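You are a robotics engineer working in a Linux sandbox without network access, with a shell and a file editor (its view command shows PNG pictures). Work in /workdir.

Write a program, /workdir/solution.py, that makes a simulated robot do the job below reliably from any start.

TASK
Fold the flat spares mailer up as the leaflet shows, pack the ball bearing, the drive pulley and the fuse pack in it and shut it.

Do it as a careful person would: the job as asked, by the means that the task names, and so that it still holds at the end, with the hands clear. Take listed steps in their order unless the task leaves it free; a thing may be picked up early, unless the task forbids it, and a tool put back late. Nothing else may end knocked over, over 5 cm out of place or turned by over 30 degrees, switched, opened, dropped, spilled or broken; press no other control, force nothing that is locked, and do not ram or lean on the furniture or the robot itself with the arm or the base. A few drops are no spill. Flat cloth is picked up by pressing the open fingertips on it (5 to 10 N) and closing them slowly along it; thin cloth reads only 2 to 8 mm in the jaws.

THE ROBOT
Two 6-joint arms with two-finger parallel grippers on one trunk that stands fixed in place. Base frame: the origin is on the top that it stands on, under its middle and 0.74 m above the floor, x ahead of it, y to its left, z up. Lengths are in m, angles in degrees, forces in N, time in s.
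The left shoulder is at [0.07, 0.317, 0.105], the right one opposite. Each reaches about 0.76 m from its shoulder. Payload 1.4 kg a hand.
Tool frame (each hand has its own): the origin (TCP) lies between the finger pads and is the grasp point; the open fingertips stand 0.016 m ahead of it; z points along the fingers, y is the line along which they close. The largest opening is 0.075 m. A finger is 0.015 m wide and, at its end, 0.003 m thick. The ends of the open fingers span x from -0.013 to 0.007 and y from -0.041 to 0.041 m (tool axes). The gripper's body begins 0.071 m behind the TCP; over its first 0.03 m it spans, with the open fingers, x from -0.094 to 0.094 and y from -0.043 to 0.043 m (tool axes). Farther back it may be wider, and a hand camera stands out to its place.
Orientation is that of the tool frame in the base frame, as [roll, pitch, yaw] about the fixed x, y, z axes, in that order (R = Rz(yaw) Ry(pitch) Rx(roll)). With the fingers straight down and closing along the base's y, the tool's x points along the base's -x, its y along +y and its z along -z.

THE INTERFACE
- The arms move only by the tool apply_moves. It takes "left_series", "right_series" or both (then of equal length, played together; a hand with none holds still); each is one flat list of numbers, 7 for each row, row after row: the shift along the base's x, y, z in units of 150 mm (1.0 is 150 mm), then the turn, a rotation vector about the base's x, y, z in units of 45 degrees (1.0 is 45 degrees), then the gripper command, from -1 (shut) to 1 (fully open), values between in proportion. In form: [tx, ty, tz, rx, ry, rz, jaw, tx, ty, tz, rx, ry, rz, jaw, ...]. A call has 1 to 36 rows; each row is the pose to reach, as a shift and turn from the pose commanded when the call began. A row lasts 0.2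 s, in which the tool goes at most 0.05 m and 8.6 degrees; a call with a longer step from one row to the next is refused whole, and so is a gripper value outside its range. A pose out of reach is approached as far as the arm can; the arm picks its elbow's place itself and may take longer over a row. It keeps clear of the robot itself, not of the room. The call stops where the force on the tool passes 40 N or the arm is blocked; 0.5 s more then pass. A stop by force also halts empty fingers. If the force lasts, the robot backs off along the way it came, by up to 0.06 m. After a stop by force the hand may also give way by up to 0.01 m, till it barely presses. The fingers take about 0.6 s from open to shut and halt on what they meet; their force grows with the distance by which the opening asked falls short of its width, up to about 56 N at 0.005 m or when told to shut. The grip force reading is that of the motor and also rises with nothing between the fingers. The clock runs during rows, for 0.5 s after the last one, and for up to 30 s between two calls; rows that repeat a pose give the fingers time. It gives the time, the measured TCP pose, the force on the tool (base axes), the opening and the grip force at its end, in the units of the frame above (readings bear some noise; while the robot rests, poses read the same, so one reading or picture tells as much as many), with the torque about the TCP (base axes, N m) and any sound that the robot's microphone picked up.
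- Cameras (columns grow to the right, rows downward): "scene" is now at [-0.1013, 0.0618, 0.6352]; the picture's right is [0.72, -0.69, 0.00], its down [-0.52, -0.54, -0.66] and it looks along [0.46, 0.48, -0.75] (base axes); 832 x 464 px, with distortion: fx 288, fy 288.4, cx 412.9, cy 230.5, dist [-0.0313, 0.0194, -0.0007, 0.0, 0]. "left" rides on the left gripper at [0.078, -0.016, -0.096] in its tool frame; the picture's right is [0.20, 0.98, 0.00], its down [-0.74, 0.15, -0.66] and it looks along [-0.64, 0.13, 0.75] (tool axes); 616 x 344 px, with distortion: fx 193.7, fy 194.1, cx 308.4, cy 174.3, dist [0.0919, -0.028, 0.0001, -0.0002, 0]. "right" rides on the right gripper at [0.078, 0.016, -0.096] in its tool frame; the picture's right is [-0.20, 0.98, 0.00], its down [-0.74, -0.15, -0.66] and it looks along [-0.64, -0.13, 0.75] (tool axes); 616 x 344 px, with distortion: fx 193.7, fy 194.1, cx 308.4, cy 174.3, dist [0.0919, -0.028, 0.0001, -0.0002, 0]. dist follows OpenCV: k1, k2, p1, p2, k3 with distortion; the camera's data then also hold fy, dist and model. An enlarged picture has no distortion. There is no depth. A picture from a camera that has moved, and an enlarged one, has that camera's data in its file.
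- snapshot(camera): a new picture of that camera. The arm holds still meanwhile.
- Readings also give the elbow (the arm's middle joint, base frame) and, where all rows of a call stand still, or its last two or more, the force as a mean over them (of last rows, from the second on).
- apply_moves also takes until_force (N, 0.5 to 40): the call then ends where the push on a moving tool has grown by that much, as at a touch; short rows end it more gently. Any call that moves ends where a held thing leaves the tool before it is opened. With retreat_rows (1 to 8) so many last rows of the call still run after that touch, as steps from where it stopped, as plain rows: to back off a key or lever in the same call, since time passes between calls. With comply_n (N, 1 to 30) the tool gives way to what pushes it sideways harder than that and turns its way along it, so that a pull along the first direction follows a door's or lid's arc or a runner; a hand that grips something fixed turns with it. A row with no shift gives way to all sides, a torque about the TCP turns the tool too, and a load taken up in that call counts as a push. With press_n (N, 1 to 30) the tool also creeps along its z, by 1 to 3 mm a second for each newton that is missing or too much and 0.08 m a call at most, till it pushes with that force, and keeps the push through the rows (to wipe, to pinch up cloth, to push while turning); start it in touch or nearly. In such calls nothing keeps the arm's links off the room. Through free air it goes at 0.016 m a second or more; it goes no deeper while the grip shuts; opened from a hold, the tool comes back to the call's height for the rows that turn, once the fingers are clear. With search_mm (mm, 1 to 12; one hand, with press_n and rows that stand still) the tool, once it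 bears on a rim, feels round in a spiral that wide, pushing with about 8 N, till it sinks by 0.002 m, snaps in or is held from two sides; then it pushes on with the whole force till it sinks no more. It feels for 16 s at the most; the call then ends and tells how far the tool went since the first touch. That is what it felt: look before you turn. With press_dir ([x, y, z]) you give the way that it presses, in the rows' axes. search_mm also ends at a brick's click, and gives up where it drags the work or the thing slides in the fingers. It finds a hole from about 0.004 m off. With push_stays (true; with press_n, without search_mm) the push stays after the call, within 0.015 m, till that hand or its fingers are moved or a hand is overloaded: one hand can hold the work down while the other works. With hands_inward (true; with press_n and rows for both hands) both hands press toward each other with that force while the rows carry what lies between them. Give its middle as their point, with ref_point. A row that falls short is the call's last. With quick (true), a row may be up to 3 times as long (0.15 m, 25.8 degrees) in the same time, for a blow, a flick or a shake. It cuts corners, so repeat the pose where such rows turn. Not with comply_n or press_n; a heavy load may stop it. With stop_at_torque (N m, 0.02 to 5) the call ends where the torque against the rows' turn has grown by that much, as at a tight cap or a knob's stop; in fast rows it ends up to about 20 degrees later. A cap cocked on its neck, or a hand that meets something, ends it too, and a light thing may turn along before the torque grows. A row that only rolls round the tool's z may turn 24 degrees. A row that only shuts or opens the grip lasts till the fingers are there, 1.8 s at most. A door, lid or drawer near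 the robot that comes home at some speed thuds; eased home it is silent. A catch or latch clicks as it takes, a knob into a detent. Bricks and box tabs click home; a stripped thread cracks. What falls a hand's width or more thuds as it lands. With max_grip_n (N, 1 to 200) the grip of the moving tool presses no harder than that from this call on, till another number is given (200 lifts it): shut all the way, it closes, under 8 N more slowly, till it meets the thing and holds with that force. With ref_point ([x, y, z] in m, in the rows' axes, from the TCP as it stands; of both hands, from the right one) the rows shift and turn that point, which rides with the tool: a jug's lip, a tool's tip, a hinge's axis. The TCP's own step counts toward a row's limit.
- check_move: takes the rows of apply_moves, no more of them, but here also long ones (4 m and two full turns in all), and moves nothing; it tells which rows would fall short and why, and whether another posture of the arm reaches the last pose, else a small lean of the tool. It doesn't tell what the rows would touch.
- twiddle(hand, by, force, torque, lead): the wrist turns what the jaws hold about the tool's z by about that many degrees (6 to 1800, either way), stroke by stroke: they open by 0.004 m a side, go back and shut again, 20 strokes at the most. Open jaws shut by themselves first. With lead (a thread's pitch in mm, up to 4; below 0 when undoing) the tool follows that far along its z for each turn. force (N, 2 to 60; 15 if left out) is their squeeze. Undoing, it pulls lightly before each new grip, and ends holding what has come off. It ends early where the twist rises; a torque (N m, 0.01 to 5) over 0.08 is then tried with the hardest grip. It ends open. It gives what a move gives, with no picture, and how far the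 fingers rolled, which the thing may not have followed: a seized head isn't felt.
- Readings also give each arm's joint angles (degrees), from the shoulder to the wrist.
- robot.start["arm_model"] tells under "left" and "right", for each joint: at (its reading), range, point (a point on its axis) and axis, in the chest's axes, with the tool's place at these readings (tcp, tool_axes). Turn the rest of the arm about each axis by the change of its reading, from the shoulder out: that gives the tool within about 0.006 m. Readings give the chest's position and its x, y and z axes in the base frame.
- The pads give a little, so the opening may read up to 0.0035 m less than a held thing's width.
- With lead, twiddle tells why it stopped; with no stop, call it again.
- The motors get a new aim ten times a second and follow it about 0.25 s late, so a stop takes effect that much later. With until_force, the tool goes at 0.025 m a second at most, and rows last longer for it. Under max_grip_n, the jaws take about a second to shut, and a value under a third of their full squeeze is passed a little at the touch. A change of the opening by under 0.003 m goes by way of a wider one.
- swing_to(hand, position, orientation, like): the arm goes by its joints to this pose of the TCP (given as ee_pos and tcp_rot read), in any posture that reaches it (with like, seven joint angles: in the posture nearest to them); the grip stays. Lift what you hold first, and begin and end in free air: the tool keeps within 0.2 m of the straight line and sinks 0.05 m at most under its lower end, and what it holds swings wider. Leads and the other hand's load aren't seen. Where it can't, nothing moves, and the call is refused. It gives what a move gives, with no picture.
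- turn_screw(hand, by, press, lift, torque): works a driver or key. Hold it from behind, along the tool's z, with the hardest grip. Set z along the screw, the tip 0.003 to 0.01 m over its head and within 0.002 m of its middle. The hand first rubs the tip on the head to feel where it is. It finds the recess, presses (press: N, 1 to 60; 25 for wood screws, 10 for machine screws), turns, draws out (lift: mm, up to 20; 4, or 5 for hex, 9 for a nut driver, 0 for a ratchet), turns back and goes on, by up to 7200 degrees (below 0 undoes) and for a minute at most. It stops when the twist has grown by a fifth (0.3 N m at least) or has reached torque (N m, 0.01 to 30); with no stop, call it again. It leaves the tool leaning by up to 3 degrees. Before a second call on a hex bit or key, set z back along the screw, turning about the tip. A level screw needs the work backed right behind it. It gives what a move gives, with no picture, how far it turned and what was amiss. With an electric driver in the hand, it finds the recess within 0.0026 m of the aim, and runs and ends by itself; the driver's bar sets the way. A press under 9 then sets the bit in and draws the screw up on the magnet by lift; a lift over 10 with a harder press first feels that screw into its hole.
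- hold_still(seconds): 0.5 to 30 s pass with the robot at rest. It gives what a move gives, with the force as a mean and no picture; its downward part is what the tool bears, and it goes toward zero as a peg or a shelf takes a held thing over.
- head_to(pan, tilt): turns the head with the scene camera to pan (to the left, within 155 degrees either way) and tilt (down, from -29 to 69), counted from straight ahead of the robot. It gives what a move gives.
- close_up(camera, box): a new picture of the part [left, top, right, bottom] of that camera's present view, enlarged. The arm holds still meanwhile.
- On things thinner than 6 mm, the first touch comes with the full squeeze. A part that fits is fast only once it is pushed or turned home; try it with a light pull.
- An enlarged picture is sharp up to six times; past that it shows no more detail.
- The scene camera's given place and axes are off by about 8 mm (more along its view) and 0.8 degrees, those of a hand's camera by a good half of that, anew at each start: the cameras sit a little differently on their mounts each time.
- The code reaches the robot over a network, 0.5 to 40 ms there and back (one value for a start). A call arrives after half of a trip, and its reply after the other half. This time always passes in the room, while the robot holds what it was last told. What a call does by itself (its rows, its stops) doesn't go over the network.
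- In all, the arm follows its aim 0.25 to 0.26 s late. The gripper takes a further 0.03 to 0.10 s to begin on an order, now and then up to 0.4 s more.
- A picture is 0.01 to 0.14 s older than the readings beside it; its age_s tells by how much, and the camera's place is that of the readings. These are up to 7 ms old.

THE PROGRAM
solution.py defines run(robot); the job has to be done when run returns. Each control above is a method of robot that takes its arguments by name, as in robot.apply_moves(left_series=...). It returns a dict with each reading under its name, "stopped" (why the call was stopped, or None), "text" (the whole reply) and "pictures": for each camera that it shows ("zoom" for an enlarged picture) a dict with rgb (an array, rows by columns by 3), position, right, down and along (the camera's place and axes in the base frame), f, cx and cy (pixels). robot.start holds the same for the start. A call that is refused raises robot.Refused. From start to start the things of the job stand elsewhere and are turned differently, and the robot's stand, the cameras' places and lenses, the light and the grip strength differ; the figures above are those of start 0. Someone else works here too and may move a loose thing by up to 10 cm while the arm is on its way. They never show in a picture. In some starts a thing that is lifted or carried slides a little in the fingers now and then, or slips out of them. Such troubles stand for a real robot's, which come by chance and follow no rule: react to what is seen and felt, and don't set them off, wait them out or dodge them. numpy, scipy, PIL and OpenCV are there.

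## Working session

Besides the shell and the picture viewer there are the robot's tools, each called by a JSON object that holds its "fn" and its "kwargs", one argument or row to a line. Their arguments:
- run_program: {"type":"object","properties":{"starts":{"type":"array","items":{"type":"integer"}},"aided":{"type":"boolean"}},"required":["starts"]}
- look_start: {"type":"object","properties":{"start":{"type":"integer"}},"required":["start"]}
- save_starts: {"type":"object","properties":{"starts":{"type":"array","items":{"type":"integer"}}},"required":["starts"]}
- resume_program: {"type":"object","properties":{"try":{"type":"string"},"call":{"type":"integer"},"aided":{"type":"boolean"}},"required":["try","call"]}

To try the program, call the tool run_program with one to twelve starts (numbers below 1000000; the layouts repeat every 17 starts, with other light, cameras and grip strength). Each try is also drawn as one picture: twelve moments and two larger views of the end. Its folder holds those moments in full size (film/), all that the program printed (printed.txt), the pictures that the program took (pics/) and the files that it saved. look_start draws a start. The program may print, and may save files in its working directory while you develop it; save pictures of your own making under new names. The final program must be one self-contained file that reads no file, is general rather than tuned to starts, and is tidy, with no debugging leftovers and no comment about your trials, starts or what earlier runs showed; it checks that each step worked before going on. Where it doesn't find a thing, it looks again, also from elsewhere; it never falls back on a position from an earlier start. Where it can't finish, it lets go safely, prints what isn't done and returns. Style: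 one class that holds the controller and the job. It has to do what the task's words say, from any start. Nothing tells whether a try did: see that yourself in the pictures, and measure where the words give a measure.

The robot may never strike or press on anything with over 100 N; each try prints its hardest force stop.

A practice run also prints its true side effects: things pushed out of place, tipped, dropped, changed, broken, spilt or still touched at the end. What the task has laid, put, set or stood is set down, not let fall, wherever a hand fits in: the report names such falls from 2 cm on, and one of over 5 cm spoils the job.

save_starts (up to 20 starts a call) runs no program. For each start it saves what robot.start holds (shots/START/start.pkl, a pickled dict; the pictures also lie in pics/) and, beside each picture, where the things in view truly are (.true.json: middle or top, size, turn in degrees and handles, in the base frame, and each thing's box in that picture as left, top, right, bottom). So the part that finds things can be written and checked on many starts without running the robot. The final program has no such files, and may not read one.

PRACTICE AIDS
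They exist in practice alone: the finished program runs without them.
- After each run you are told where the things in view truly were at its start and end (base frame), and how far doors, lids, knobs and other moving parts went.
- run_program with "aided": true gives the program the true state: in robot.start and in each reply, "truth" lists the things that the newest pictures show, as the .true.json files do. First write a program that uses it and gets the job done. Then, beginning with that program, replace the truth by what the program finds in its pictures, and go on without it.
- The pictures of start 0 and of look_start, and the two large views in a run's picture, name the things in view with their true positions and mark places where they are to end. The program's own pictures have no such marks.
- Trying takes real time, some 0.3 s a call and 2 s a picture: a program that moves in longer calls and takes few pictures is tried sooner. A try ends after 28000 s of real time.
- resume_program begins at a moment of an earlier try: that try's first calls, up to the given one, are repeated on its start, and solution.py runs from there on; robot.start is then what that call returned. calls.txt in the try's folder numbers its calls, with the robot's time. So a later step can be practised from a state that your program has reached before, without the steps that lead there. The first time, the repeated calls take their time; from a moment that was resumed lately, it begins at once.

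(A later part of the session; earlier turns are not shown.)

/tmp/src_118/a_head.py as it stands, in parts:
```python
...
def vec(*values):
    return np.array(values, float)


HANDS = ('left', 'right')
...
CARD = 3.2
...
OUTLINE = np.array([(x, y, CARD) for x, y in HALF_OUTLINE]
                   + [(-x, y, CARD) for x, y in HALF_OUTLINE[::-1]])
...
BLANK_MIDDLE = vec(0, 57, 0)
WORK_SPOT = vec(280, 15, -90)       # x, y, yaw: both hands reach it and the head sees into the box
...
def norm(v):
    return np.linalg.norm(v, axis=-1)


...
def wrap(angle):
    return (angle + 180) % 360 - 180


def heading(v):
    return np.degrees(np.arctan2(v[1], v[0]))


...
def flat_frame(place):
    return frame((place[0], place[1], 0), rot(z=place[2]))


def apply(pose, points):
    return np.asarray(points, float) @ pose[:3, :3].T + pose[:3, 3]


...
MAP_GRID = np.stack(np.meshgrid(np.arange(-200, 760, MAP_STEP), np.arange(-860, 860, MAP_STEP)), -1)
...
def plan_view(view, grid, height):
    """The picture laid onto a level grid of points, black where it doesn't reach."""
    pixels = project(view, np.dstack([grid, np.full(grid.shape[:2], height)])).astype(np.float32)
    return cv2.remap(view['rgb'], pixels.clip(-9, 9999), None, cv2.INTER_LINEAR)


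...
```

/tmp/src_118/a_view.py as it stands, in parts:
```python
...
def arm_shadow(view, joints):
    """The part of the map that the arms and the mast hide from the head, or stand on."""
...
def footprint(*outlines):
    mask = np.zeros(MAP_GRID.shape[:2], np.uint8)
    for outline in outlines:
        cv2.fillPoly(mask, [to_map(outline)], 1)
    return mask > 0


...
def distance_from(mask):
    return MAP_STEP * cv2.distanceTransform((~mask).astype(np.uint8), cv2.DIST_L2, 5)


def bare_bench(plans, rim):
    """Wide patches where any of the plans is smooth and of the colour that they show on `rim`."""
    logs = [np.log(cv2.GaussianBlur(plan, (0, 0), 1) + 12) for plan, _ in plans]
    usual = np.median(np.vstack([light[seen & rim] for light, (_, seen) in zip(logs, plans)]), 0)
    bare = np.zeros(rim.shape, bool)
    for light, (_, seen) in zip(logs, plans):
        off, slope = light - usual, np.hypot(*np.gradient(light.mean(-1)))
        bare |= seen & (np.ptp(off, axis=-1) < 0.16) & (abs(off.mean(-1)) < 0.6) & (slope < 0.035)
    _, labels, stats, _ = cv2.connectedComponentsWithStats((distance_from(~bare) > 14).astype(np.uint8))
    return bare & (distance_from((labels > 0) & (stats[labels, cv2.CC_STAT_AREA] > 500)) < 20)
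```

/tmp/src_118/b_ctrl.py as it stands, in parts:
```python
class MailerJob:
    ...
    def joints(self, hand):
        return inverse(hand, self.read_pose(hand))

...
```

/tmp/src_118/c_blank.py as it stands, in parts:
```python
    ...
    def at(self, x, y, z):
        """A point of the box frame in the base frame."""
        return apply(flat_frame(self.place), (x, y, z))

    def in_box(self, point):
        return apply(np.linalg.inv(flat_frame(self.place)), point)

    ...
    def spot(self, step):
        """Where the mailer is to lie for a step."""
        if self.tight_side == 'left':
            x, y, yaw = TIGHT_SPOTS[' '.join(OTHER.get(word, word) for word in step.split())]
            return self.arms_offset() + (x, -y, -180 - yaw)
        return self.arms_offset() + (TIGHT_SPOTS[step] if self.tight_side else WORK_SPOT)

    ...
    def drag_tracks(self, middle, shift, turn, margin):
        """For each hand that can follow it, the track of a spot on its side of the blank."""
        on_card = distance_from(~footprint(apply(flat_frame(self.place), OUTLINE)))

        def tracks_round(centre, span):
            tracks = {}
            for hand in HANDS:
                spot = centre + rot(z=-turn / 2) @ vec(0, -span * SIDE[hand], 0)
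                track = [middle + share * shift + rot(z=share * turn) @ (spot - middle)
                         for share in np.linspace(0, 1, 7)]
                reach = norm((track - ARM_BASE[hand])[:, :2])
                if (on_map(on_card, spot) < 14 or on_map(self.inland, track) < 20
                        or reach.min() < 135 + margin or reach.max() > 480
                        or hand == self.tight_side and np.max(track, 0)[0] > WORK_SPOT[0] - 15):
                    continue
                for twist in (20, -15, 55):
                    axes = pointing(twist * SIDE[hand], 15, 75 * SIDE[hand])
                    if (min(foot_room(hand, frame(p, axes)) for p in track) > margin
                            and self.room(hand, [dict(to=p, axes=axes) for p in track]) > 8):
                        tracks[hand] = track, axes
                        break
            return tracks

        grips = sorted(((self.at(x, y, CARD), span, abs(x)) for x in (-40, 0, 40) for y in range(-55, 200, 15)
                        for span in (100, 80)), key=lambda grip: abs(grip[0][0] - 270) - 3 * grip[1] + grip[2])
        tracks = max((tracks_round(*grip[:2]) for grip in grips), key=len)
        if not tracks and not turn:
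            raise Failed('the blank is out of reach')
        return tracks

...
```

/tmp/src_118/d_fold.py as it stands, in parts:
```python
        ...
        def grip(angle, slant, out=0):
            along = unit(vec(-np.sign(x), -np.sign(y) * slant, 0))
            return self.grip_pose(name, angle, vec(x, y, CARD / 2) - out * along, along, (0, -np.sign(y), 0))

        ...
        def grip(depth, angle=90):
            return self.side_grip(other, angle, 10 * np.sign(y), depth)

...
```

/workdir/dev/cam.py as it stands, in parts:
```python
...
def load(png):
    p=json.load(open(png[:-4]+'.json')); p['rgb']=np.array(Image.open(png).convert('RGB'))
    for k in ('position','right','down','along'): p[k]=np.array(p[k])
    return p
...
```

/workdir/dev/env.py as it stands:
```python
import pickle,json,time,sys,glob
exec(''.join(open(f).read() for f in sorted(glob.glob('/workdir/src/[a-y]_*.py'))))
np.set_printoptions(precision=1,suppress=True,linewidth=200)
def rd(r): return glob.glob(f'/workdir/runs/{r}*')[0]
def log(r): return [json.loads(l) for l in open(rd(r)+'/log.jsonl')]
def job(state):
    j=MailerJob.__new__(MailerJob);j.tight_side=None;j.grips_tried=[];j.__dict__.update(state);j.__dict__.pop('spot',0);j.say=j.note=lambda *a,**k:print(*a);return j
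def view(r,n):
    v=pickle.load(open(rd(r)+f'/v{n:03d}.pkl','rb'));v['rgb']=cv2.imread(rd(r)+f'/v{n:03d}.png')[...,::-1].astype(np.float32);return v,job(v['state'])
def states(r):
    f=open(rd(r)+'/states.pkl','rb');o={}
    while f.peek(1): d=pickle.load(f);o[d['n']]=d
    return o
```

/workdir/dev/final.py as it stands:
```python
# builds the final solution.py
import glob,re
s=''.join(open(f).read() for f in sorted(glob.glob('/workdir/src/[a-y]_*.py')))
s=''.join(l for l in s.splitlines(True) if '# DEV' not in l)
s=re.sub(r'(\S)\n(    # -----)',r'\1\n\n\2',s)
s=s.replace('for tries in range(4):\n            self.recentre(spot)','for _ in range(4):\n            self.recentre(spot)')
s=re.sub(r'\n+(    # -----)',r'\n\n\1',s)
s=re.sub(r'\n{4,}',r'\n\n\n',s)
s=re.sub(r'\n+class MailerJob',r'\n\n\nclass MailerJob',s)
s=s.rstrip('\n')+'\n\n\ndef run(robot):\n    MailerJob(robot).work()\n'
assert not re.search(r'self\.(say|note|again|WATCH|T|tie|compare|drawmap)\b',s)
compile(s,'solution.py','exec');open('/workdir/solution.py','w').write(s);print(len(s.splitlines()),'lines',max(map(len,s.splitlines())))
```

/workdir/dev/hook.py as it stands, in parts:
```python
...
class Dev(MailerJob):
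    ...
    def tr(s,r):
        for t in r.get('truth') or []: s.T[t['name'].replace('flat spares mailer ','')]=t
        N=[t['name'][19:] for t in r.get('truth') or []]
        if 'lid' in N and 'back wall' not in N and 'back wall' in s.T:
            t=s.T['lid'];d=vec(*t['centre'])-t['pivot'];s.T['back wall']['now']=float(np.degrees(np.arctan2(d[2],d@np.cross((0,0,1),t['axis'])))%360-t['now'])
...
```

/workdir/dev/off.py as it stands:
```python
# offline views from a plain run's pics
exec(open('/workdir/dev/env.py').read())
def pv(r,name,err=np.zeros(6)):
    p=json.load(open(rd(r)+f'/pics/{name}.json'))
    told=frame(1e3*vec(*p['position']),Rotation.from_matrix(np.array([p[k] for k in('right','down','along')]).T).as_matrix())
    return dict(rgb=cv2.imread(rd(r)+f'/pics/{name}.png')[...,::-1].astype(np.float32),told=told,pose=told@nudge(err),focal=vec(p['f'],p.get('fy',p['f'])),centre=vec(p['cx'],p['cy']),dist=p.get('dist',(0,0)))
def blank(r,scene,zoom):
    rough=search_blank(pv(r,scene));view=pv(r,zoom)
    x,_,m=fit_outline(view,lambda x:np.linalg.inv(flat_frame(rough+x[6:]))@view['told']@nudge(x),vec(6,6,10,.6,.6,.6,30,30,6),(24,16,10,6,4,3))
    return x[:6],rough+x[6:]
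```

View /workdir/runs/120_start1116/v015.png

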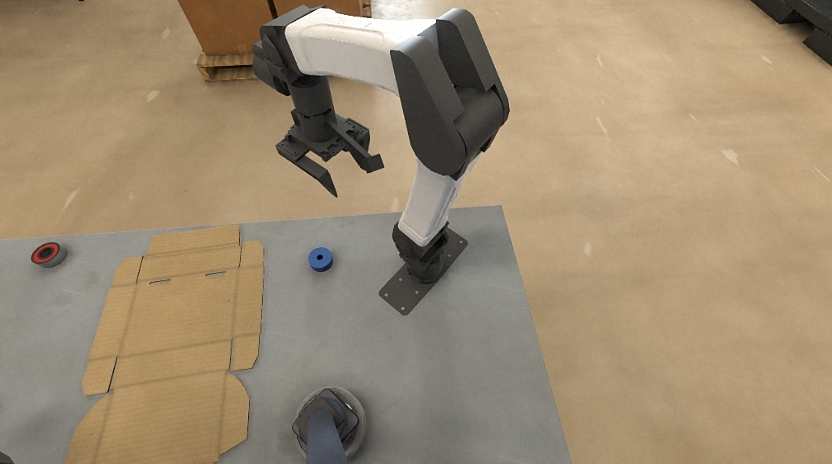

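```bash
cd /workdir; cat > dev/surv.py <<'EOF'
# gather the five survey plans of every stored run
exec(open('/workdir/dev/off.py').read())
import os
J=[]
for n in (6,12,15,18,23):
    pass
L={l['n']:l for l in log('120')}
names=[n for n in sorted(L) if L[n]['c']=='head_to'][:5]
J=[{h:job(states('120')[26]).__class__.joints(type('o',(),{'reading':L[n]['r']})(),h) for h in HANDS} for n in names]
out={}
dirs=sorted(glob.glob('/workdir/runs/*_start*'))[::-1]
done=set()
k=int(sys.argv[1])
for d in dirs:
    r=os.path.basename(d);st=int(r.split('start')[1])
    if st in done or int(r[:3])<70: continue
    calls=[l.split()[-1] for l in open(d+'/calls.txt')] if os.path.exists(d+'/calls.txt') else []
    if calls[:40].count('head_to')<5: continue
    pics=[];last=None
    for f in sorted(glob.glob(d+'/pics/0[0-5]?_scene.json'))[1:]:
        a=vec(*json.load(open(f))['along'])
        if last is None or norm(a-last)>0.01: pics.append(os.path.basename(f)[:-5])
        last=a
    if len(pics)<5: continue
    done.add(st)
    if st%2!=k: continue
    views=[pv(r,p) for p in pics[:5]]
    if abs(heading(views[1]['pose'][:3,2])-55)>4 or abs(heading(views[4]['pose'][:3,2])-50)>4: continue
    try:
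        err,place=blank(r,pics[0],os.path.basename(sorted(glob.glob(d+'/pics/*_zoom.json'))[0])[:-5])
    except Exception as e: print(r,e);continue
    plans=[]
    for p,j in zip(pics,J):
        v=pv(r,p,err);plan=plan_view(v,MAP_GRID,0)
        plans.append((plan.astype(np.float16),(distance_from(plan.sum(-1)==0)>12)&~arm_shadow(v,j)))
    out[st]=(place,plans)
pickle.dump(out,open(f'/tmp/surv{k}.pkl','wb'));print(len(out))
EOF
grep -n "def joints" -A4 src/b_ctrl.py; (timeout 500 python3 dev/surv.py 0 & timeout 500 python3 dev/surv.py 1; wait)
```

```text
40:    def joints(self, hand):
41-        return inverse(hand, self.read_pose(hand))
42-
43-    def opening(self, hand):
44-        return 1e3 * self.reading[hand + '_opening']Traceback (most recent call last):
Traceback (most recent call last):
  File "/workdir/dev/surv.py", line 9, in <module>
    J=[{h:job(states('120')[26]).__class__.joints(type('o',(),{'reading':L[n]['r']})(),h) for h in HANDS} for n in names]
          ~~~~~~~~~~~~~~~~~~~~~~~~~~~~~~~~~~~~~~~^^^^^^^^^^^^^^^^^^^^^^^^^^^^^^^^^^^^^^^^
  File "<string>", line 603, in joints
AttributeError: 'o' object has no attribute 'read_pose'
  File "/workdir/dev/surv.py", line 9, in <module>
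    J=[{h:job(states('120')[26]).__class__.joints(type('o',(),{'reading':L[n]['r']})(),h) for h in HANDS} for n in names]
          ~~~~~~~~~~~~~~~~~~~~~~~~~~~~~~~~~~~~~~~^^^^^^^^^^^^^^^^^^^^^^^^^^^^^^^^^^^^^^^^
  File "<string>", line 603, in joints
AttributeError: 'o' object has no attribute 'read_pose'
```

```bash
cd /workdir; python3 - <<'EOF'
s=open('dev/surv.py').read()
a=s.index("J=[{h:job");b=s.index("out={}")
s=s[:a]+"J=[{h:job({**states('120')[26],'reading':L[n]['r']}).joints(h) for h in HANDS} for n in names]\n"+s[b:]
open('dev/surv.py','w').write(s)
EOF
(timeout 500 python3 dev/surv.py 0 & timeout 500 python3 dev/surv.py 1; wait)
```

```text
0
0
```

```bash
cd /workdir; cp /tmp/solution_118.py solution.py; python3 - <<'EOF'
exec(open('/workdir/dev/off.py').read())
for f in sorted(glob.glob('runs/118_start1116/pics/0[0-5]?_scene.json')):
    a=vec(*json.load(open(f))['along']);print(f[-15:],heading(a))
EOF
```

```text
/000_scene.json -1.2610891895894574
/007_scene.json 10.007354240201579
/008_scene.json 10.007354240201579
/013_scene.json 54.938091830334905
/016_scene.json -49.86127747951347
/020_scene.json 49.95663388493879
/026_scene.json -49.97419646367309
/030_scene.json 9.961646292242776
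```

```bash
cd /workdir; sed -i "s/abs(heading(views\[4\]\['pose'\]\[:3,2\])-50)>4/abs(heading(views[4]['pose'][:3,2])+50)>4/" dev/surv.py; (timeout 400 python3 dev/surv.py 0 & timeout 400 python3 dev/surv.py 1; wait)
cat > dev/surv2.py <<'EOF'
exec(open('/workdir/dev/env.py').read())
S={**pickle.load(open('/tmp/surv0.pkl','rb')),**pickle.load(open('/tmp/surv1.pkl','rb'))}
for st in sorted(S,key=lambda s:(s%17,s)):
    place,plans=S[st];plans=[(p.astype(np.float32),s) for p,s in plans]
    fb=distance_from(footprint(apply(flat_frame(place),OUTLINE)));rim=abs(fb-32)<20
    bare=bare_bench(plans,rim)
    n,lab,stats,cen=cv2.connectedComponentsWithStats(bare.astype(np.uint8))
    got=np.isin(lab,[i for i in range(1,n) if (rim&(lab==i)).any()])&bare
    o=[];left=[i for i in range(1,n) if not (got&(lab==i)).any() and stats[i,4]>200]
    while left:
        d=distance_from(got);g,i=min((d[lab==i].min(),i) for i in left);left.remove(i);got|=lab==i
        o.append(f'gap{g:.0f}:{stats[i,4]}@{MAP_GRID[lab==i].mean(0).round().astype(int)}')
    print(st%17,st,bare.sum(),*o)
EOF
python3 dev/surv2.py
```

```text
53
55
0 17 28637 gap68:1147@[-174  708]
0 34 29064 gap72:1008@[-177  709]
0 51 29344
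0 1003 29582 gap24:1093@[-174  717]
0 1054 28829 gap84:982@[-177  715]
0 1105 29653 gap116:910@[-177  726]
0 1122 29815
1 18 31275 gap116:2442@[-103  752]
1 35 31807 gap116:2528@[-104  749]
1 52 31019 gap108:2562@[-103  748]
1 1004 31898 gap93:2556@[-115  741]
1 1055 30602 gap100:2475@[-114  741]
1 1106 33255 gap116:2743@[-103  743]
1 1123 31013 gap108:2634@[-98 749]
2 19 30499
2 36 30270
2 53 29634
2 1005 30251
2 1056 29530
2 1107 29382
3 3 27626
3 20 28291
3 37 28609
3 54 29735
3 1006 28579
3 1057 28524
3 1074 28199
3 1108 29175
4 4 26132
4 1007 28523
4 1058 25935
4 1109 25407
5 5 31490
5 1008 32367
5 1059 32755
5 1110 32421
6 23 29364 gap156:1986@[-137  661]
6 40 30066 gap156:2133@[-134  673]
6 57 30100 gap152:2609@[-134  697]
6 1009 29581 gap148:2797@[-130  693]
6 1026 30103 gap142:2370@[-122  667]
6 1060 29927 gap148:2109@[-130  669]
6 1111 30349 gap152:2836@[-127  702]
7 24 30922
7 41 30363
7 58 31064
7 1010 30935
7 1061 30374
7 1112 30708
8 8 31313
8 1011 31059
8 1062 31294
8 1113 31762
9 9 31093
9 1012 31697
9 1029 32166
9 1063 29746
9 1114 31722
10 27 29766
10 44 29837
10 61 28432
10 1013 29333
10 1030 29272
10 1064 27513
10 1081 27751
10 1115 28357
11 28 31542
11 62 31688
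11 1014 32546
11 1031 32278
11 1065 31388
11 1082 31653
11 1116 34553 gap290:3313@[ 497 -750]
12 12 47951 gap12:3465@[ 581 -265] gap152:1793@[ 677 -737] gap69:1741@[ 430 -798]
12 29 46845 gap11:8058@[634 397] gap12:1679@[ 682 -246] gap155:1801@[ 685 -721] gap17:2700@[ 486 -782]
12 46 44804 gap160:1704@[ 688 -728] gap17:2820@[ 472 -788]
12 63 48853 gap147:1860@[ 685 -720] gap17:2895@[ 475 -786]
12 1015 50313 gap91:1959@[ 678 -723] gap68:1769@[ 437 -788]
12 1032 47621 gap138:1760@[ 695 -726] gap16:2454@[ 505 -791]
12 1049 43882 gap143:1822@[ 683 -731] gap74:1645@[ 442 -793]
12 1066 44764 gap147:1548@[ 700 -737] gap17:2598@[ 485 -795]
12 1083 49002 gap146:1767@[ 691 -719] gap17:2992@[ 480 -784]
12 1100 47425 gap137:1819@[ 684 -718] gap20:3010@[ 468 -783]
12 1117 45447 gap120:900@[ 687 -324] gap147:1704@[ 688 -731] gap16:2797@[ 470 -789]
12 1134 46390 gap151:1756@[ 689 -726] gap16:2515@[ 494 -790]
13 13 30368
13 1016 30357
13 1033 29794
13 1050 29936
13 1101 30262
13 1118 29608
14 14 29089
14 1000 29706
14 1051 28769
14 1102 27998
14 1119 28582
15 15 29525
15 66 32964 gap293:1055@[-181 -611]
15 1001 31706 gap288:991@[-180 -588]
15 1052 30418
15 1103 32323
15 1120 33478
16 16 31323
16 67 30216
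16 1002 29924
16 1053 30454
16 1104 30210
16 1121 29204
```

```bash
cd /workdir; cat > dev/surv3.py <<'EOF'
exec(open('/workdir/dev/env.py').read())
S={**pickle.load(open('/tmp/surv0.pkl','rb')),**pickle.load(open('/tmp/surv1.pkl','rb'))}
ims=[]
for st in sorted(S,key=lambda s:(s%17,s)):
    place,plans=S[st];plans=[(p.astype(np.float32),s) for p,s in plans]
    fb=distance_from(footprint(apply(flat_frame(place),OUTLINE)));rim=abs(fb-32)<20
    bare0=bare_bench(plans,rim);o=[]
    for gap in (2000,200,60):
        lab=cv2.connectedComponents((distance_from(bare0)<gap/2).astype(np.uint8))[1]
        bare=bare0&np.isin(lab,lab[rim&bare0])
        c=MAP_GRID[bare];bench=footprint(c[ConvexHull(c).vertices]);inland=distance_from(~bench)-distance_from(bench)
        cl=np.any([s for _,s in plans],0)&~bare&(inland>12)&(fb>20)
        clear=distance_from(distance_from(~cl)>10)-10
        w=(clear<0)&(inland>50)&(norm(MAP_GRID-WORK_SPOT[:2]-(100,0))<210)
        o.append(int(w.sum()))
        if st in(1116,1117,1049,46) :
            im=plans[0][0]*.7;im[bare]+=(0,50,0);im[clear<0]+=(100,0,0);im[w]+=(0,0,150);im[abs(inland-4)<3]=255
            ims.append(im.clip(0,255).astype(np.uint8).transpose(1,0,2)[::-1,::-1,::-1])
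    if max(o)>250 : print(st%17,st,o)
cv2.imwrite('/tmp/m.png',np.vstack([np.hstack(ims[i:i+3]) for i in range(0,len(ims),3)]))
EOF
python3 dev/surv3.py | tr '\n' ';'
```

```text
1 18 [433, 433, 433];1 35 [424, 424, 424];1 52 [392, 392, 392];1 1004 [313, 313, 313];1 1055 [331, 331, 331];1 1106 [275, 275, 275];1 1123 [376, 376, 376];6 23 [379, 379, 379];6 40 [298, 298, 298];6 57 [347, 347, 347];6 1009 [382, 382, 382];6 1060 [321, 321, 321];6 1111 [340, 340, 340];7 41 [258, 258, 258];7 1061 [270, 270, 270];7 1112 [268, 268, 268];11 1116 [990, 0, 0];12 12 [1675, 1675, 1675];12 29 [865, 865, 865];12 46 [1758, 1758, 1758];12 63 [1074, 1074, 1074];12 1015 [600, 600, 600];12 1032 [1935, 1935, 1935];12 1049 [1744, 1744, 1744];12 1066 [1725, 1725, 1725];12 1083 [1850, 1850, 1850];12 1100 [1586, 1586, 1586];12 1117 [1857, 1857, 1857];12 1134 [1725, 1725, 1725];
```

View /tmp/m.png

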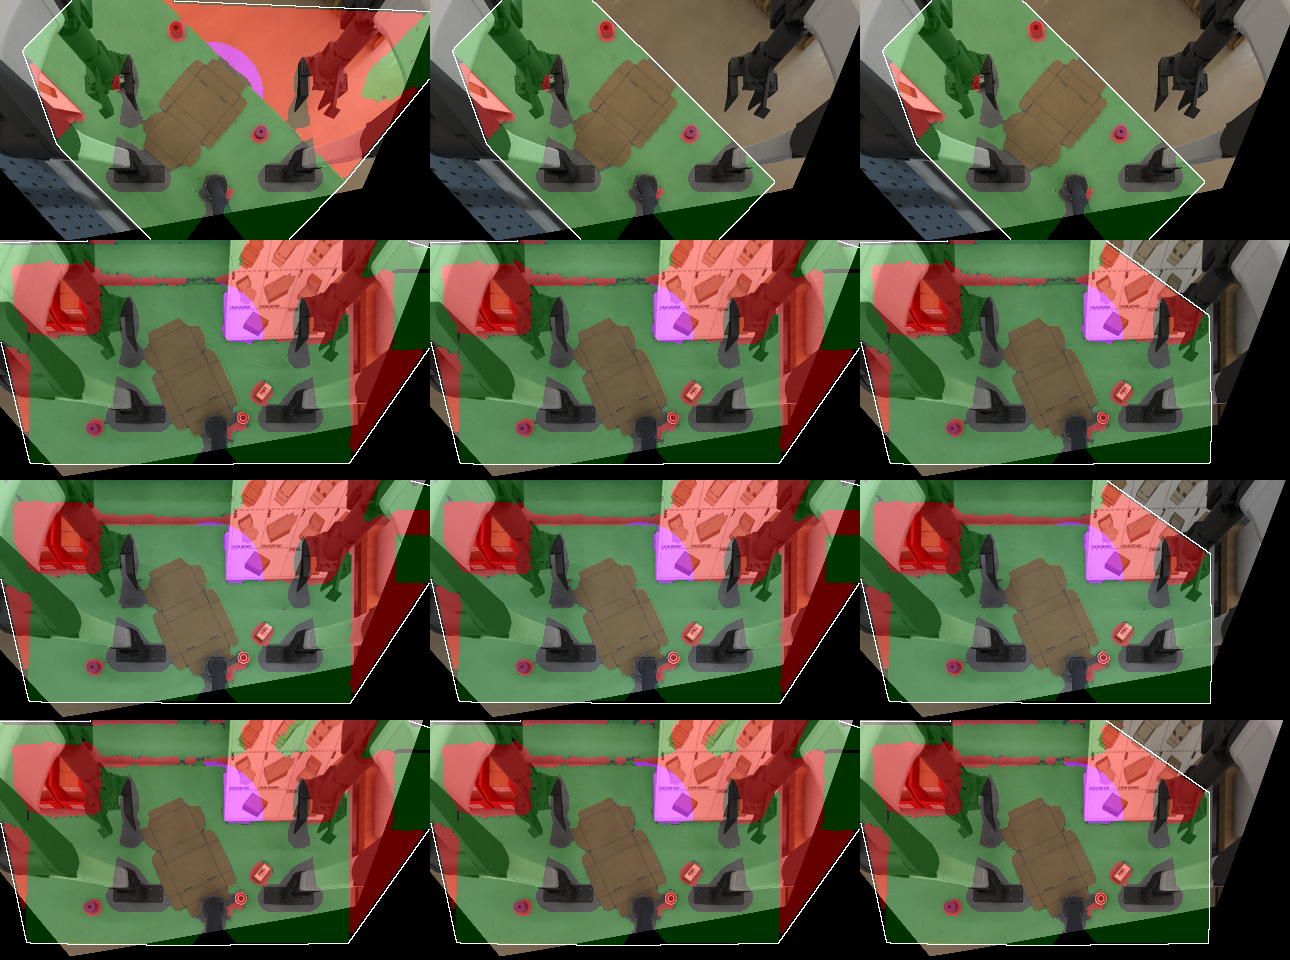

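```bash
cd /workdir; python3 - <<'EOF'
exec(open('/workdir/dev/ed.py').read())
import inspect
s=open('src/a_view.py').read()
s=s.replace('''    """Wide patches where any of the plans is smooth and of the colour that they show on `rim`."""''','''    """Wide patches, joined to `rim`, where any of the plans is smooth and of the colour that they show on it."""''')
s=s.replace('''    return bare & (distance_from((labels > 0) & (stats[labels, cv2.CC_STAT_AREA] > 500)) < 20)
''','''    bare &= distance_from((labels > 0) & (stats[labels, cv2.CC_STAT_AREA] > 500)) < 20
    groups = cv2.connectedComponents((distance_from(bare | rim) < 50).astype(np.uint8))[1]
    return bare & np.isin(groups, groups[rim])
''')
open('src/a_view.py','w').write(s)
s=open('src/c_blank.py').read()
a='''        grips = sorted(((self.at(x, y, CARD), span, abs(x)) for x in (-40, 0, 40) for y in range(-55, 200, 15)
                        for span in (100, 80)), key=lambda grip: abs(grip[0][0] - 270) - 3 * grip[1] + grip[2])
'''
b='''        grips = sorted(((self.at(x, y, CARD), span, x * x / 40) for x in range(-80, 81, 40) for y in range(-55, 200, 15)
                        for span in (100, 80)), key=lambda grip: abs(grip[0][0] - 270) - 3 * grip[1] + grip[2])
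'''
assert a in s
open('src/c_blank.py','w').write(s.replace(a,b))
EOF
cat > /tmp/t.py <<'EOF'
exec(open('/workdir/dev/env.py').read())
S=states('120')
for n in (74,92,114):
    j=job(S[n]);goal=j.spot('blank');middle=apply(flat_frame(j.place),BLANK_MIDDLE);shift=apply(flat_frame(goal),BLANK_MIDDLE)-middle
    turn=wrap(goal[2]-j.place[2]);turn/=np.ceil(abs(turn)/72)
    for m in (15,25):
      for sh in (1,.5):
        t=time.time();tr=j.drag_tracks(middle,shift,sh*turn,m)
        print(n,m,sh,{h:(t[0][0][:2].round(),t[0][-1][:2].round(),j.in_box(t[0][0])[:2].round()) for h,t in tr.items()},round(time.time()-t,1))
SS={**pickle.load(open('/tmp/surv0.pkl','rb')),**pickle.load(open('/tmp/surv1.pkl','rb'))}
o={}
for st in sorted(SS,key=lambda s:(s%17,s)):
    place,plans=SS[st];plans=[(p.astype(np.float32),s) for p,s in plans]
    fb=distance_from(footprint(apply(flat_frame(place),OUTLINE)));rim=abs(fb-32)<20
    b=bare_bench(plans,rim);c=MAP_GRID[b];o.setdefault(st%17,[]).append(round(ConvexHull(c).volume/1e4))
for k in o: print(k,o[k])
EOF
python3 /tmp/t.py | sed 's/array//g'
```

```text
74 15 1 {'left': (([171., 162.]), ([336., 256.]), ([-20., 202.])), 'right': (([263.,  31.]), ([243., 125.]), ([-60.,  48.]))} 0.4
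74 15 0.5 {'left': (([202., 232.]), ([312., 289.]), ([ 53., 225.])), 'right': (([262.,  41.]), ([252.,  98.]), ([-53.,  55.]))} 0.4
74 25 1 {'left': (([171., 162.]), ([336., 256.]), ([-20., 202.])), 'right': (([263.,  31.]), ([243., 125.]), ([-60.,  48.]))} 0.3
74 25 0.5 {'left': (([198., 182.]), ([281., 250.]), ([ 13., 195.])), 'right': (([259.,  -9.]), ([221.,  59.]), ([-93.,  25.]))} 0.4
92 15 1 {'left': (([277., 326.]), ([422., 286.]), ([-29., 266.]))} 0.4
92 15 0.5 {'left': (([231., 243.]), ([261., 263.]), ([-87., 190.])), 'right': (([265.,  87.]), ([227., 107.]), ([-73.,  30.]))} 0.5
92 25 1 {'left': (([277., 326.]), ([422., 286.]), ([-29., 266.]))} 0.5
92 25 0.5 {'left': (([231., 243.]), ([261., 263.]), ([-87., 190.])), 'right': (([265.,  87.]), ([227., 107.]), ([-73.,  30.]))} 0.4
114 15 1 {'left': (([191., 175.]), ([281., 237.]), ([-100.,  143.])), 'right': (([260.,  31.]), ([212.,  93.]), ([-60., -13.]))} 0.5
114 15 0.5 {'left': (([218., 127.]), ([231., 160.]), ([-83.,  90.])), 'right': (([262., -68.]), ([187., -35.]), ([ -77., -110.]))} 0.5
114 25 1 {'left': (([191., 175.]), ([281., 237.]), ([-100.,  143.])), 'right': (([260.,  31.]), ([212.,  93.]), ([-60., -13.]))} 0.6
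114 25 0.5 {'left': (([218., 127.]), ([231., 160.]), ([-83.,  90.])), 'right': (([262., -68.]), ([187., -35.]), ([ -77., -110.]))} 0.6
0 [78, 78, 79, 79, 78, 72, 79]
1 [75, 75, 73, 89, 89, 77, 73]
2 [82, 79, 78, 78, 78, 78]
3 [73, 72, 73, 74, 73, 73, 73, 74]
4 [78, 81, 77, 76]
5 [78, 80, 81, 80]
6 [70, 72, 70, 68, 72, 72, 70]
7 [76, 76, 77, 76, 76, 76]
8 [78, 79, 78, 80]
9 [78, 79, 80, 76, 79]
10 [83, 85, 82, 81, 80, 77, 79, 79]
11 [78, 78, 77, 77, 76, 78, 78]
12 [121, 119, 116, 119, 143, 120, 116, 115, 118, 120, 116, 116]
13 [76, 76, 75, 74, 75, 75]
14 [74, 76, 73, 70, 71]
15 [78, 80, 79, 79, 81, 85]
16 [79, 78, 78, 78, 79, 78]
```

```bash
cd /workdir; python3 dev/final.py && python3 dev/lint.py; diff /tmp/solution_118.py solution.py; cp solution.py /tmp/solution_121.py; rm -rf /tmp/src_121; cp -r src /tmp/src_121
```

```text
1924 lines 127
552c552
<     """Wide patches where any of the plans is smooth and of the colour that they show on `rim`."""
---
>     """Wide patches, joined to `rim`, where any of the plans is smooth and of the colour that they show on it."""
560c560,562
<     return bare & (distance_from((labels > 0) & (stats[labels, cv2.CC_STAT_AREA] > 500)) < 20)
---
>     bare &= distance_from((labels > 0) & (stats[labels, cv2.CC_STAT_AREA] > 500)) < 20
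>     groups = cv2.connectedComponents((distance_from(bare | rim) < 50).astype(np.uint8))[1]
>     return bare & np.isin(groups, groups[rim])
1312c1314
<         grips = sorted(((self.at(x, y, CARD), span, abs(x)) for x in (-40, 0, 40) for y in range(-55, 200, 15)
---
>         grips = sorted(((self.at(x, y, CARD), span, x * x / 40) for x in range(-80, 81, 40) for y in range(-55, 200, 15)
```

{"fn": "run_program", "kwargs": {
  "starts": [1116,1124,1125,1126,1127,1128,1133,1151,1137,1138,1139,1140]
}}

```text
start 1116: the program ran to its end; ended at 1280 s after 619 calls; force stops 0; side effects: none; picture: runs/121_start1116/film.png
truly, at the start (base frame, m): flat spares mailer middle [0.339, 0.046, 0.002], turned 49.0 degrees; ball bearing middle [0.626, 0.148, 0.009], turned -39.0 degrees; flat spares mailer inside top [0.337, 0.047, 0.003], turned 49.0 degrees; drive pulley middle [0.221, -0.181, 0.009], turned -166.0 degrees; fuse pack middle [0.43, 0.354, 0.009], turned -70.0 degrees; flat spares mailer right back ear middle [0.343, 0.194, 0.002], turned to 0.0 degrees (shut 90.0, open 0.0); flat spares mailer right lid wing middle [0.267, 0.246, 0.002], turned to 0.0 degrees (shut 90.0, open 0.0); flat spares mailer right side middle [0.414, 0.134, 0.002], turned to 0.0 degrees (shut 90.0, open 0.0); flat spares mailer left front ear middle [0.336, -0.103, 0.002], turned to -0.0 degrees (shut 90.0, open 0.0); flat spares mailer back wall middle [0.268, 0.107, 0.002], turned to -0.0 degrees (shut 90.0, open 0.0); flat spares mailer lid middle [0.201, 0.164, 0.002], turned to -0.0 degrees (shut 90.0, open 0.0); flat spares mailer right front ear middle [0.486, 0.072, 0.002], turned to -0.0 degrees (shut 90.0, open 0.0); flat spares mailer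 inner wall middle [0.451, -0.05, 0.002], turned to -0.0 degrees (shut 90.0, open 0.0); flat spares mailer wall top middle [0.43, -0.032, 0.002], turned to -0.0 degrees (shut 90.0, open 0.0); flat spares mailer lid flap middle [0.137, 0.218, 0.002], turned to 0.0 degrees (shut 90.0, open 0.0); flat spares mailer front wall middle [0.409, -0.015, 0.002], turned to -0.0 degrees (shut 90.0, open 0.0)
truly, at the end (base frame, m): flat spares mailer middle [0.29, 0.017, 0.002], turned -91.0 degrees; ball bearing middle [0.269, 0.057, 0.012], turned 41.0 degrees; flat spares mailer inside top [0.292, 0.017, 0.003], turned -91.0 degrees; drive pulley middle [0.274, -0.019, 0.012], turned 172.0 degrees; fuse pack middle [0.32, 0.019, 0.012], turned 89.0 degrees; flat spares mailer left side middle [0.292, 0.109, 0.026], turned to 89.8 degrees (shut 90.0, open 0.0); flat spares mailer left lid wing middle [0.297, 0.104, 0.028], turned to 89.3 degrees (shut 90.0, open 0.0); flat spares mailer right side middle [0.288, -0.074, 0.026], turned to 89.8 degrees (shut 90.0, open 0.0); flat spares mailer right lid wing middle [0.293, -0.07, 0.028], turned to 89.1 degrees (shut 90.0, open 0.0); flat spares mailer left front ear middle [0.225, 0.081, 0.026], turned to 89.6 degrees (shut 90.0, open 0.0); flat spares mailer right front ear middle [0.223, -0.044, 0.026], turned to 89.6 degrees (shut 90.0, open 0.0); flat spares mailer left back ear middle [0.357, 0.08, 0.026], turned to 89.4 degrees (shut 90.0, open 0.0); flat spares mailer right back ear middle [0.354, -0.049, 0.026], turned to 89.4 degrees (shut 90.0, open 0.0); flat spares mailer wall top middle [0.224, 0.018, 0.05], turned to 90.3 degrees (shut 90.0, open 0.0); flat spares mailer lid middle [0.297, 0.017, 0.046], turned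 to 95.3 degrees (shut 90.0, open 0.0); flat spares mailer inner wall middle [0.228, 0.018, 0.026], turned to 88.9 degrees (shut 90.0, open 0.0)
truly, parts that move: flat spares mailer right back ear turns from 90 (shut) to 0 (open) degrees: 0 at the start, -71 to 156.6 on the way, 89.4 at the end; flat spares mailer right lid wing turns from 90 (shut) to 0 (open) degrees: 0 at the start, 0 to 150.6 on the way, 89.1 at the end; flat spares mailer right side turns from 90 (shut) to 0 (open) degrees: 0 at the start, 0 to 158.5 on the way, 89.8 at the end; flat spares mailer left front ear turns from 90 (shut) to 0 (open) degrees: -0 at the start, -28.7 to 158.1 on the way, 89.6 at the end; flat spares mailer back wall turns from 90 (shut) to 0 (open) degrees: -0 at the start, -0.9 to 87.5 on the way, 87.5 at the end; flat spares mailer lid turns from 90 (shut) to 0 (open) degrees: -0 at the start, -1.4 to 95.4 on the way, 95.3 at the end; flat spares mailer right front ear turns from 90 (shut) to 0 (open) degrees: -0 at the start, -71.1 to 156.9 on the way, 89.6 at the end; flat spares mailer inner wall turns from 90 (shut) to 0 (open) degrees: -0 at the start, -0 to 139.9 on the way, 88.9 at the end
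A step was cut short: a hand fell short of its path
A step was cut short: the inner wall has jammed between the fingers
The mailer is folded, packed and shut.

start 1124: the program ran to its end; ended at 1168 s after 512 calls; force stops 0; side effects: none; picture: runs/121_start1124/film.png
truly, at the start (base frame, m): flat spares mailer middle [0.254, 0.2, 0.002], turned 94.0 degrees; ball bearing middle [0.405, 0.453, 0.009], turned 162.0 degrees; flat spares mailer inside top [0.252, 0.199, 0.003], turned 94.0 degrees; drive pulley middle [0.432, -0.058, 0.009], turned 132.0 degrees; fuse pack middle [0.292, 0.459, 0.009], turned -107.0 degrees; leaflet middle [0.094, 0.65, 0.133], turned 77.0 degrees; flat spares mailer right side middle [0.245, 0.315, 0.002], turned to 0.0 degrees (shut 90.0, open 0.0); flat spares mailer right back ear middle [0.153, 0.308, 0.002], turned to 0.0 degrees (shut 90.0, open 0.0); flat spares mailer right front ear middle [0.34, 0.322, 0.002], turned to -0.0 degrees (shut 90.0, open 0.0); flat spares mailer right lid wing middle [0.062, 0.291, 0.002], turned to 0.0 degrees (shut 90.0, open 0.0); flat spares mailer left front ear middle [0.357, 0.091, 0.002], turned to -0.0 degrees (shut 90.0, open 0.0); flat spares mailer left side middle [0.262, 0.084, 0.002], turned to 0.0 degrees (shut 90.0, open 0.0); flat spares mailer back wall middle [0.161, 0.193, 0.002], turned to -0.0 degrees (shut 90.0, open 0.0)
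truly, at the end (base frame, m): flat spares mailer middle [0.28, 0.019, 0.002], turned -96.0 degrees; ball bearing middle [0.263, 0.061, 0.012], turned 36.0 degrees; flat spares mailer inside top [0.282, 0.019, 0.003], turned -96.0 degrees; drive pulley middle [0.259, -0.02, 0.012], turned -153.0 degrees; fuse pack middle [0.308, 0.013, 0.012], turned 84.0 degrees; flat spares mailer left side middle [0.29, 0.11, 0.026], turned to 89.8 degrees (shut 90.0, open 0.0); flat spares mailer left lid wing middle [0.294, 0.105, 0.028], turned to 90.0 degrees (shut 90.0, open 0.0); flat spares mailer left back ear middle [0.353, 0.076, 0.026], turned to 89.4 degrees (shut 90.0, open 0.0); flat spares mailer right side middle [0.27, -0.072, 0.026], turned to 89.8 degrees (shut 90.0, open 0.0); flat spares mailer right lid wing middle [0.276, -0.068, 0.028], turned to 89.8 degrees (shut 90.0, open 0.0); flat spares mailer wall top middle [0.214, 0.026, 0.05], turned to 90.5 degrees (shut 90.0, open 0.0); flat spares mailer right back ear middle [0.339, -0.052, 0.026], turned to 89.4 degrees (shut 90.0, open 0.0); flat spares mailer lid middle [0.287, 0.018, 0.046], turned to 95.3 degrees (shut 90.0, open 0.0); flat spares mailer inner wall middle [0.218, 0.026, 0.026], turned to 88.7 degrees (shut 90.0, open 0.0); flat spares mailer lid flap middle [0.223, 0.025, 0.023], turned to 84.3 degrees (shut 90.0, open 0.0); flat spares mailer front wall middle [0.211, 0.026, 0.026], turned to 89.4 degrees (shut 90.0, open 0.0)
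truly, parts that move: flat spares mailer right side turns from 90 (shut) to 0 (open) degrees: 0 at the start, 0 to 147.3 on the way, 89.8 at the end; flat spares mailer right back ear turns from 90 (shut) to 0 (open) degrees: 0 at the start, -30.6 to 156.5 on the way, 89.4 at the end; flat spares mailer right front ear turns from 90 (shut) to 0 (open) degrees: -0 at the start, -30.7 to 158.1 on the way, 89.6 at the end; flat spares mailer right lid wing turns from 90 (shut) to 0 (open) degrees: 0 at the start, 0 to 151.7 on the way, 89.8 at the end; flat spares mailer left front ear turns from 90 (shut) to 0 (open) degrees: -0 at the start, -30.6 to 157 on the way, 89.6 at the end; flat spares mailer left side turns from 90 (shut) to 0 (open) degrees: 0 at the start, 0 to 147.3 on the way, 89.8 at the end; flat spares mailer back wall turns from 90 (shut) to 0 (open) degrees: -0 at the start, -0.9 to 87.6 on the way, 87.6 at the end; flat spares mailer left back ear turns from 90 (shut) to 0 (open) degrees: 0 at the start, -30.5 to 156.2 on the way, 89.4 at the end
The mailer is folded, packed and shut.

start 1125: the program ran to its end; ended at 1235 s after 587 calls; force stops 0; side effects: none; picture: runs/121_start1125/film.png
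truly, at the start (base frame, m): flat spares mailer middle [0.251, -0.016, 0.002], turned 106.0 degrees; ball bearing middle [0.285, 0.24, 0.009], turned 78.0 degrees; flat spares mailer inside top [0.25, -0.017, 0.003], turned 106.0 degrees; drive pulley middle [0.282, -0.204, 0.009], turned -61.0 degrees; fuse pack middle [0.197, 0.356, 0.009], turned -122.0 degrees; flat spares mailer right front ear middle [0.31, 0.121, 0.002], turned to -0.0 degrees (shut 90.0, open 0.0); flat spares mailer left front ear middle [0.375, -0.101, 0.002], turned to -0.0 degrees (shut 90.0, open 0.0); flat spares mailer left side middle [0.283, -0.127, 0.002], turned to 0.0 degrees (shut 90.0, open 0.0); flat spares mailer left back ear middle [0.194, -0.153, 0.002], turned to 0.0 degrees (shut 90.0, open 0.0); flat spares mailer right side middle [0.219, 0.095, 0.002], turned to 0.0 degrees (shut 90.0, open 0.0); flat spares mailer inner wall middle [0.393, 0.025, 0.002], turned to -0.0 degrees (shut 90.0, open 0.0); flat spares mailer wall top middle [0.367, 0.017, 0.002], turned to -0.0 degrees (shut 90.0, open 0.0); flat spares mailer front wall middle [0.341, 0.01, 0.002], turned to -0.0 degrees (shut 90.0, open 0.0); flat spares mailer left lid wing middle [0.104, -0.168, 0.002], turned to 0.0 degrees (shut 90.0, open 0.0); flat spares mailer back wall middle [0.162, -0.042, 0.002], turned to -0.0 degrees (shut 90.0, open 0.0); flat spares mailer right back ear middle [0.13, 0.069, 0.002], turned to 0.0 degrees (shut 90.0, open 0.0)
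truly, at the end (base frame, m): flat spares mailer middle [0.281, 0.004, 0.002], turned -92.0 degrees; ball bearing middle [0.266, 0.042, 0.012], turned 96.0 degrees; flat spares mailer inside top [0.283, 0.004, 0.003], turned -92.0 degrees; drive pulley middle [0.265, -0.036, 0.012], turned -23.0 degrees; fuse pack middle [0.314, 0.001, 0.012], turned 87.0 degrees; flat spares mailer left side middle [0.285, 0.096, 0.026], turned to 89.8 degrees (shut 90.0, open 0.0); flat spares mailer right side middle [0.278, -0.087, 0.026], turned to 89.8 degrees (shut 90.0, open 0.0); flat spares mailer left lid wing middle [0.29, 0.091, 0.028], turned to 89.6 degrees (shut 90.0, open 0.0); flat spares mailer right lid wing middle [0.283, -0.083, 0.028], turned to 89.1 degrees (shut 90.0, open 0.0); flat spares mailer right front ear middle [0.213, -0.055, 0.026], turned to 89.6 degrees (shut 90.0, open 0.0); flat spares mailer right back ear middle [0.345, -0.063, 0.026], turned to 89.4 degrees (shut 90.0, open 0.0); flat spares mailer left back ear middle [0.35, 0.066, 0.026], turned to 89.4 degrees (shut 90.0, open 0.0); flat spares mailer wall top middle [0.215, 0.007, 0.05], turned to 91.0 degrees (shut 90.0, open 0.0); flat spares mailer lid middle [0.289, 0.004, 0.046], turned to 95.3 degrees (shut 90.0, open 0.0); flat spares mailer inner wall middle [0.219, 0.007, 0.026], turned to 88.1 degrees (shut 90.0, open 0.0); flat spares mailer lid flap middle [0.224, 0.006, 0.023], turned to 84.3 degrees (shut 90.0, open 0.0)
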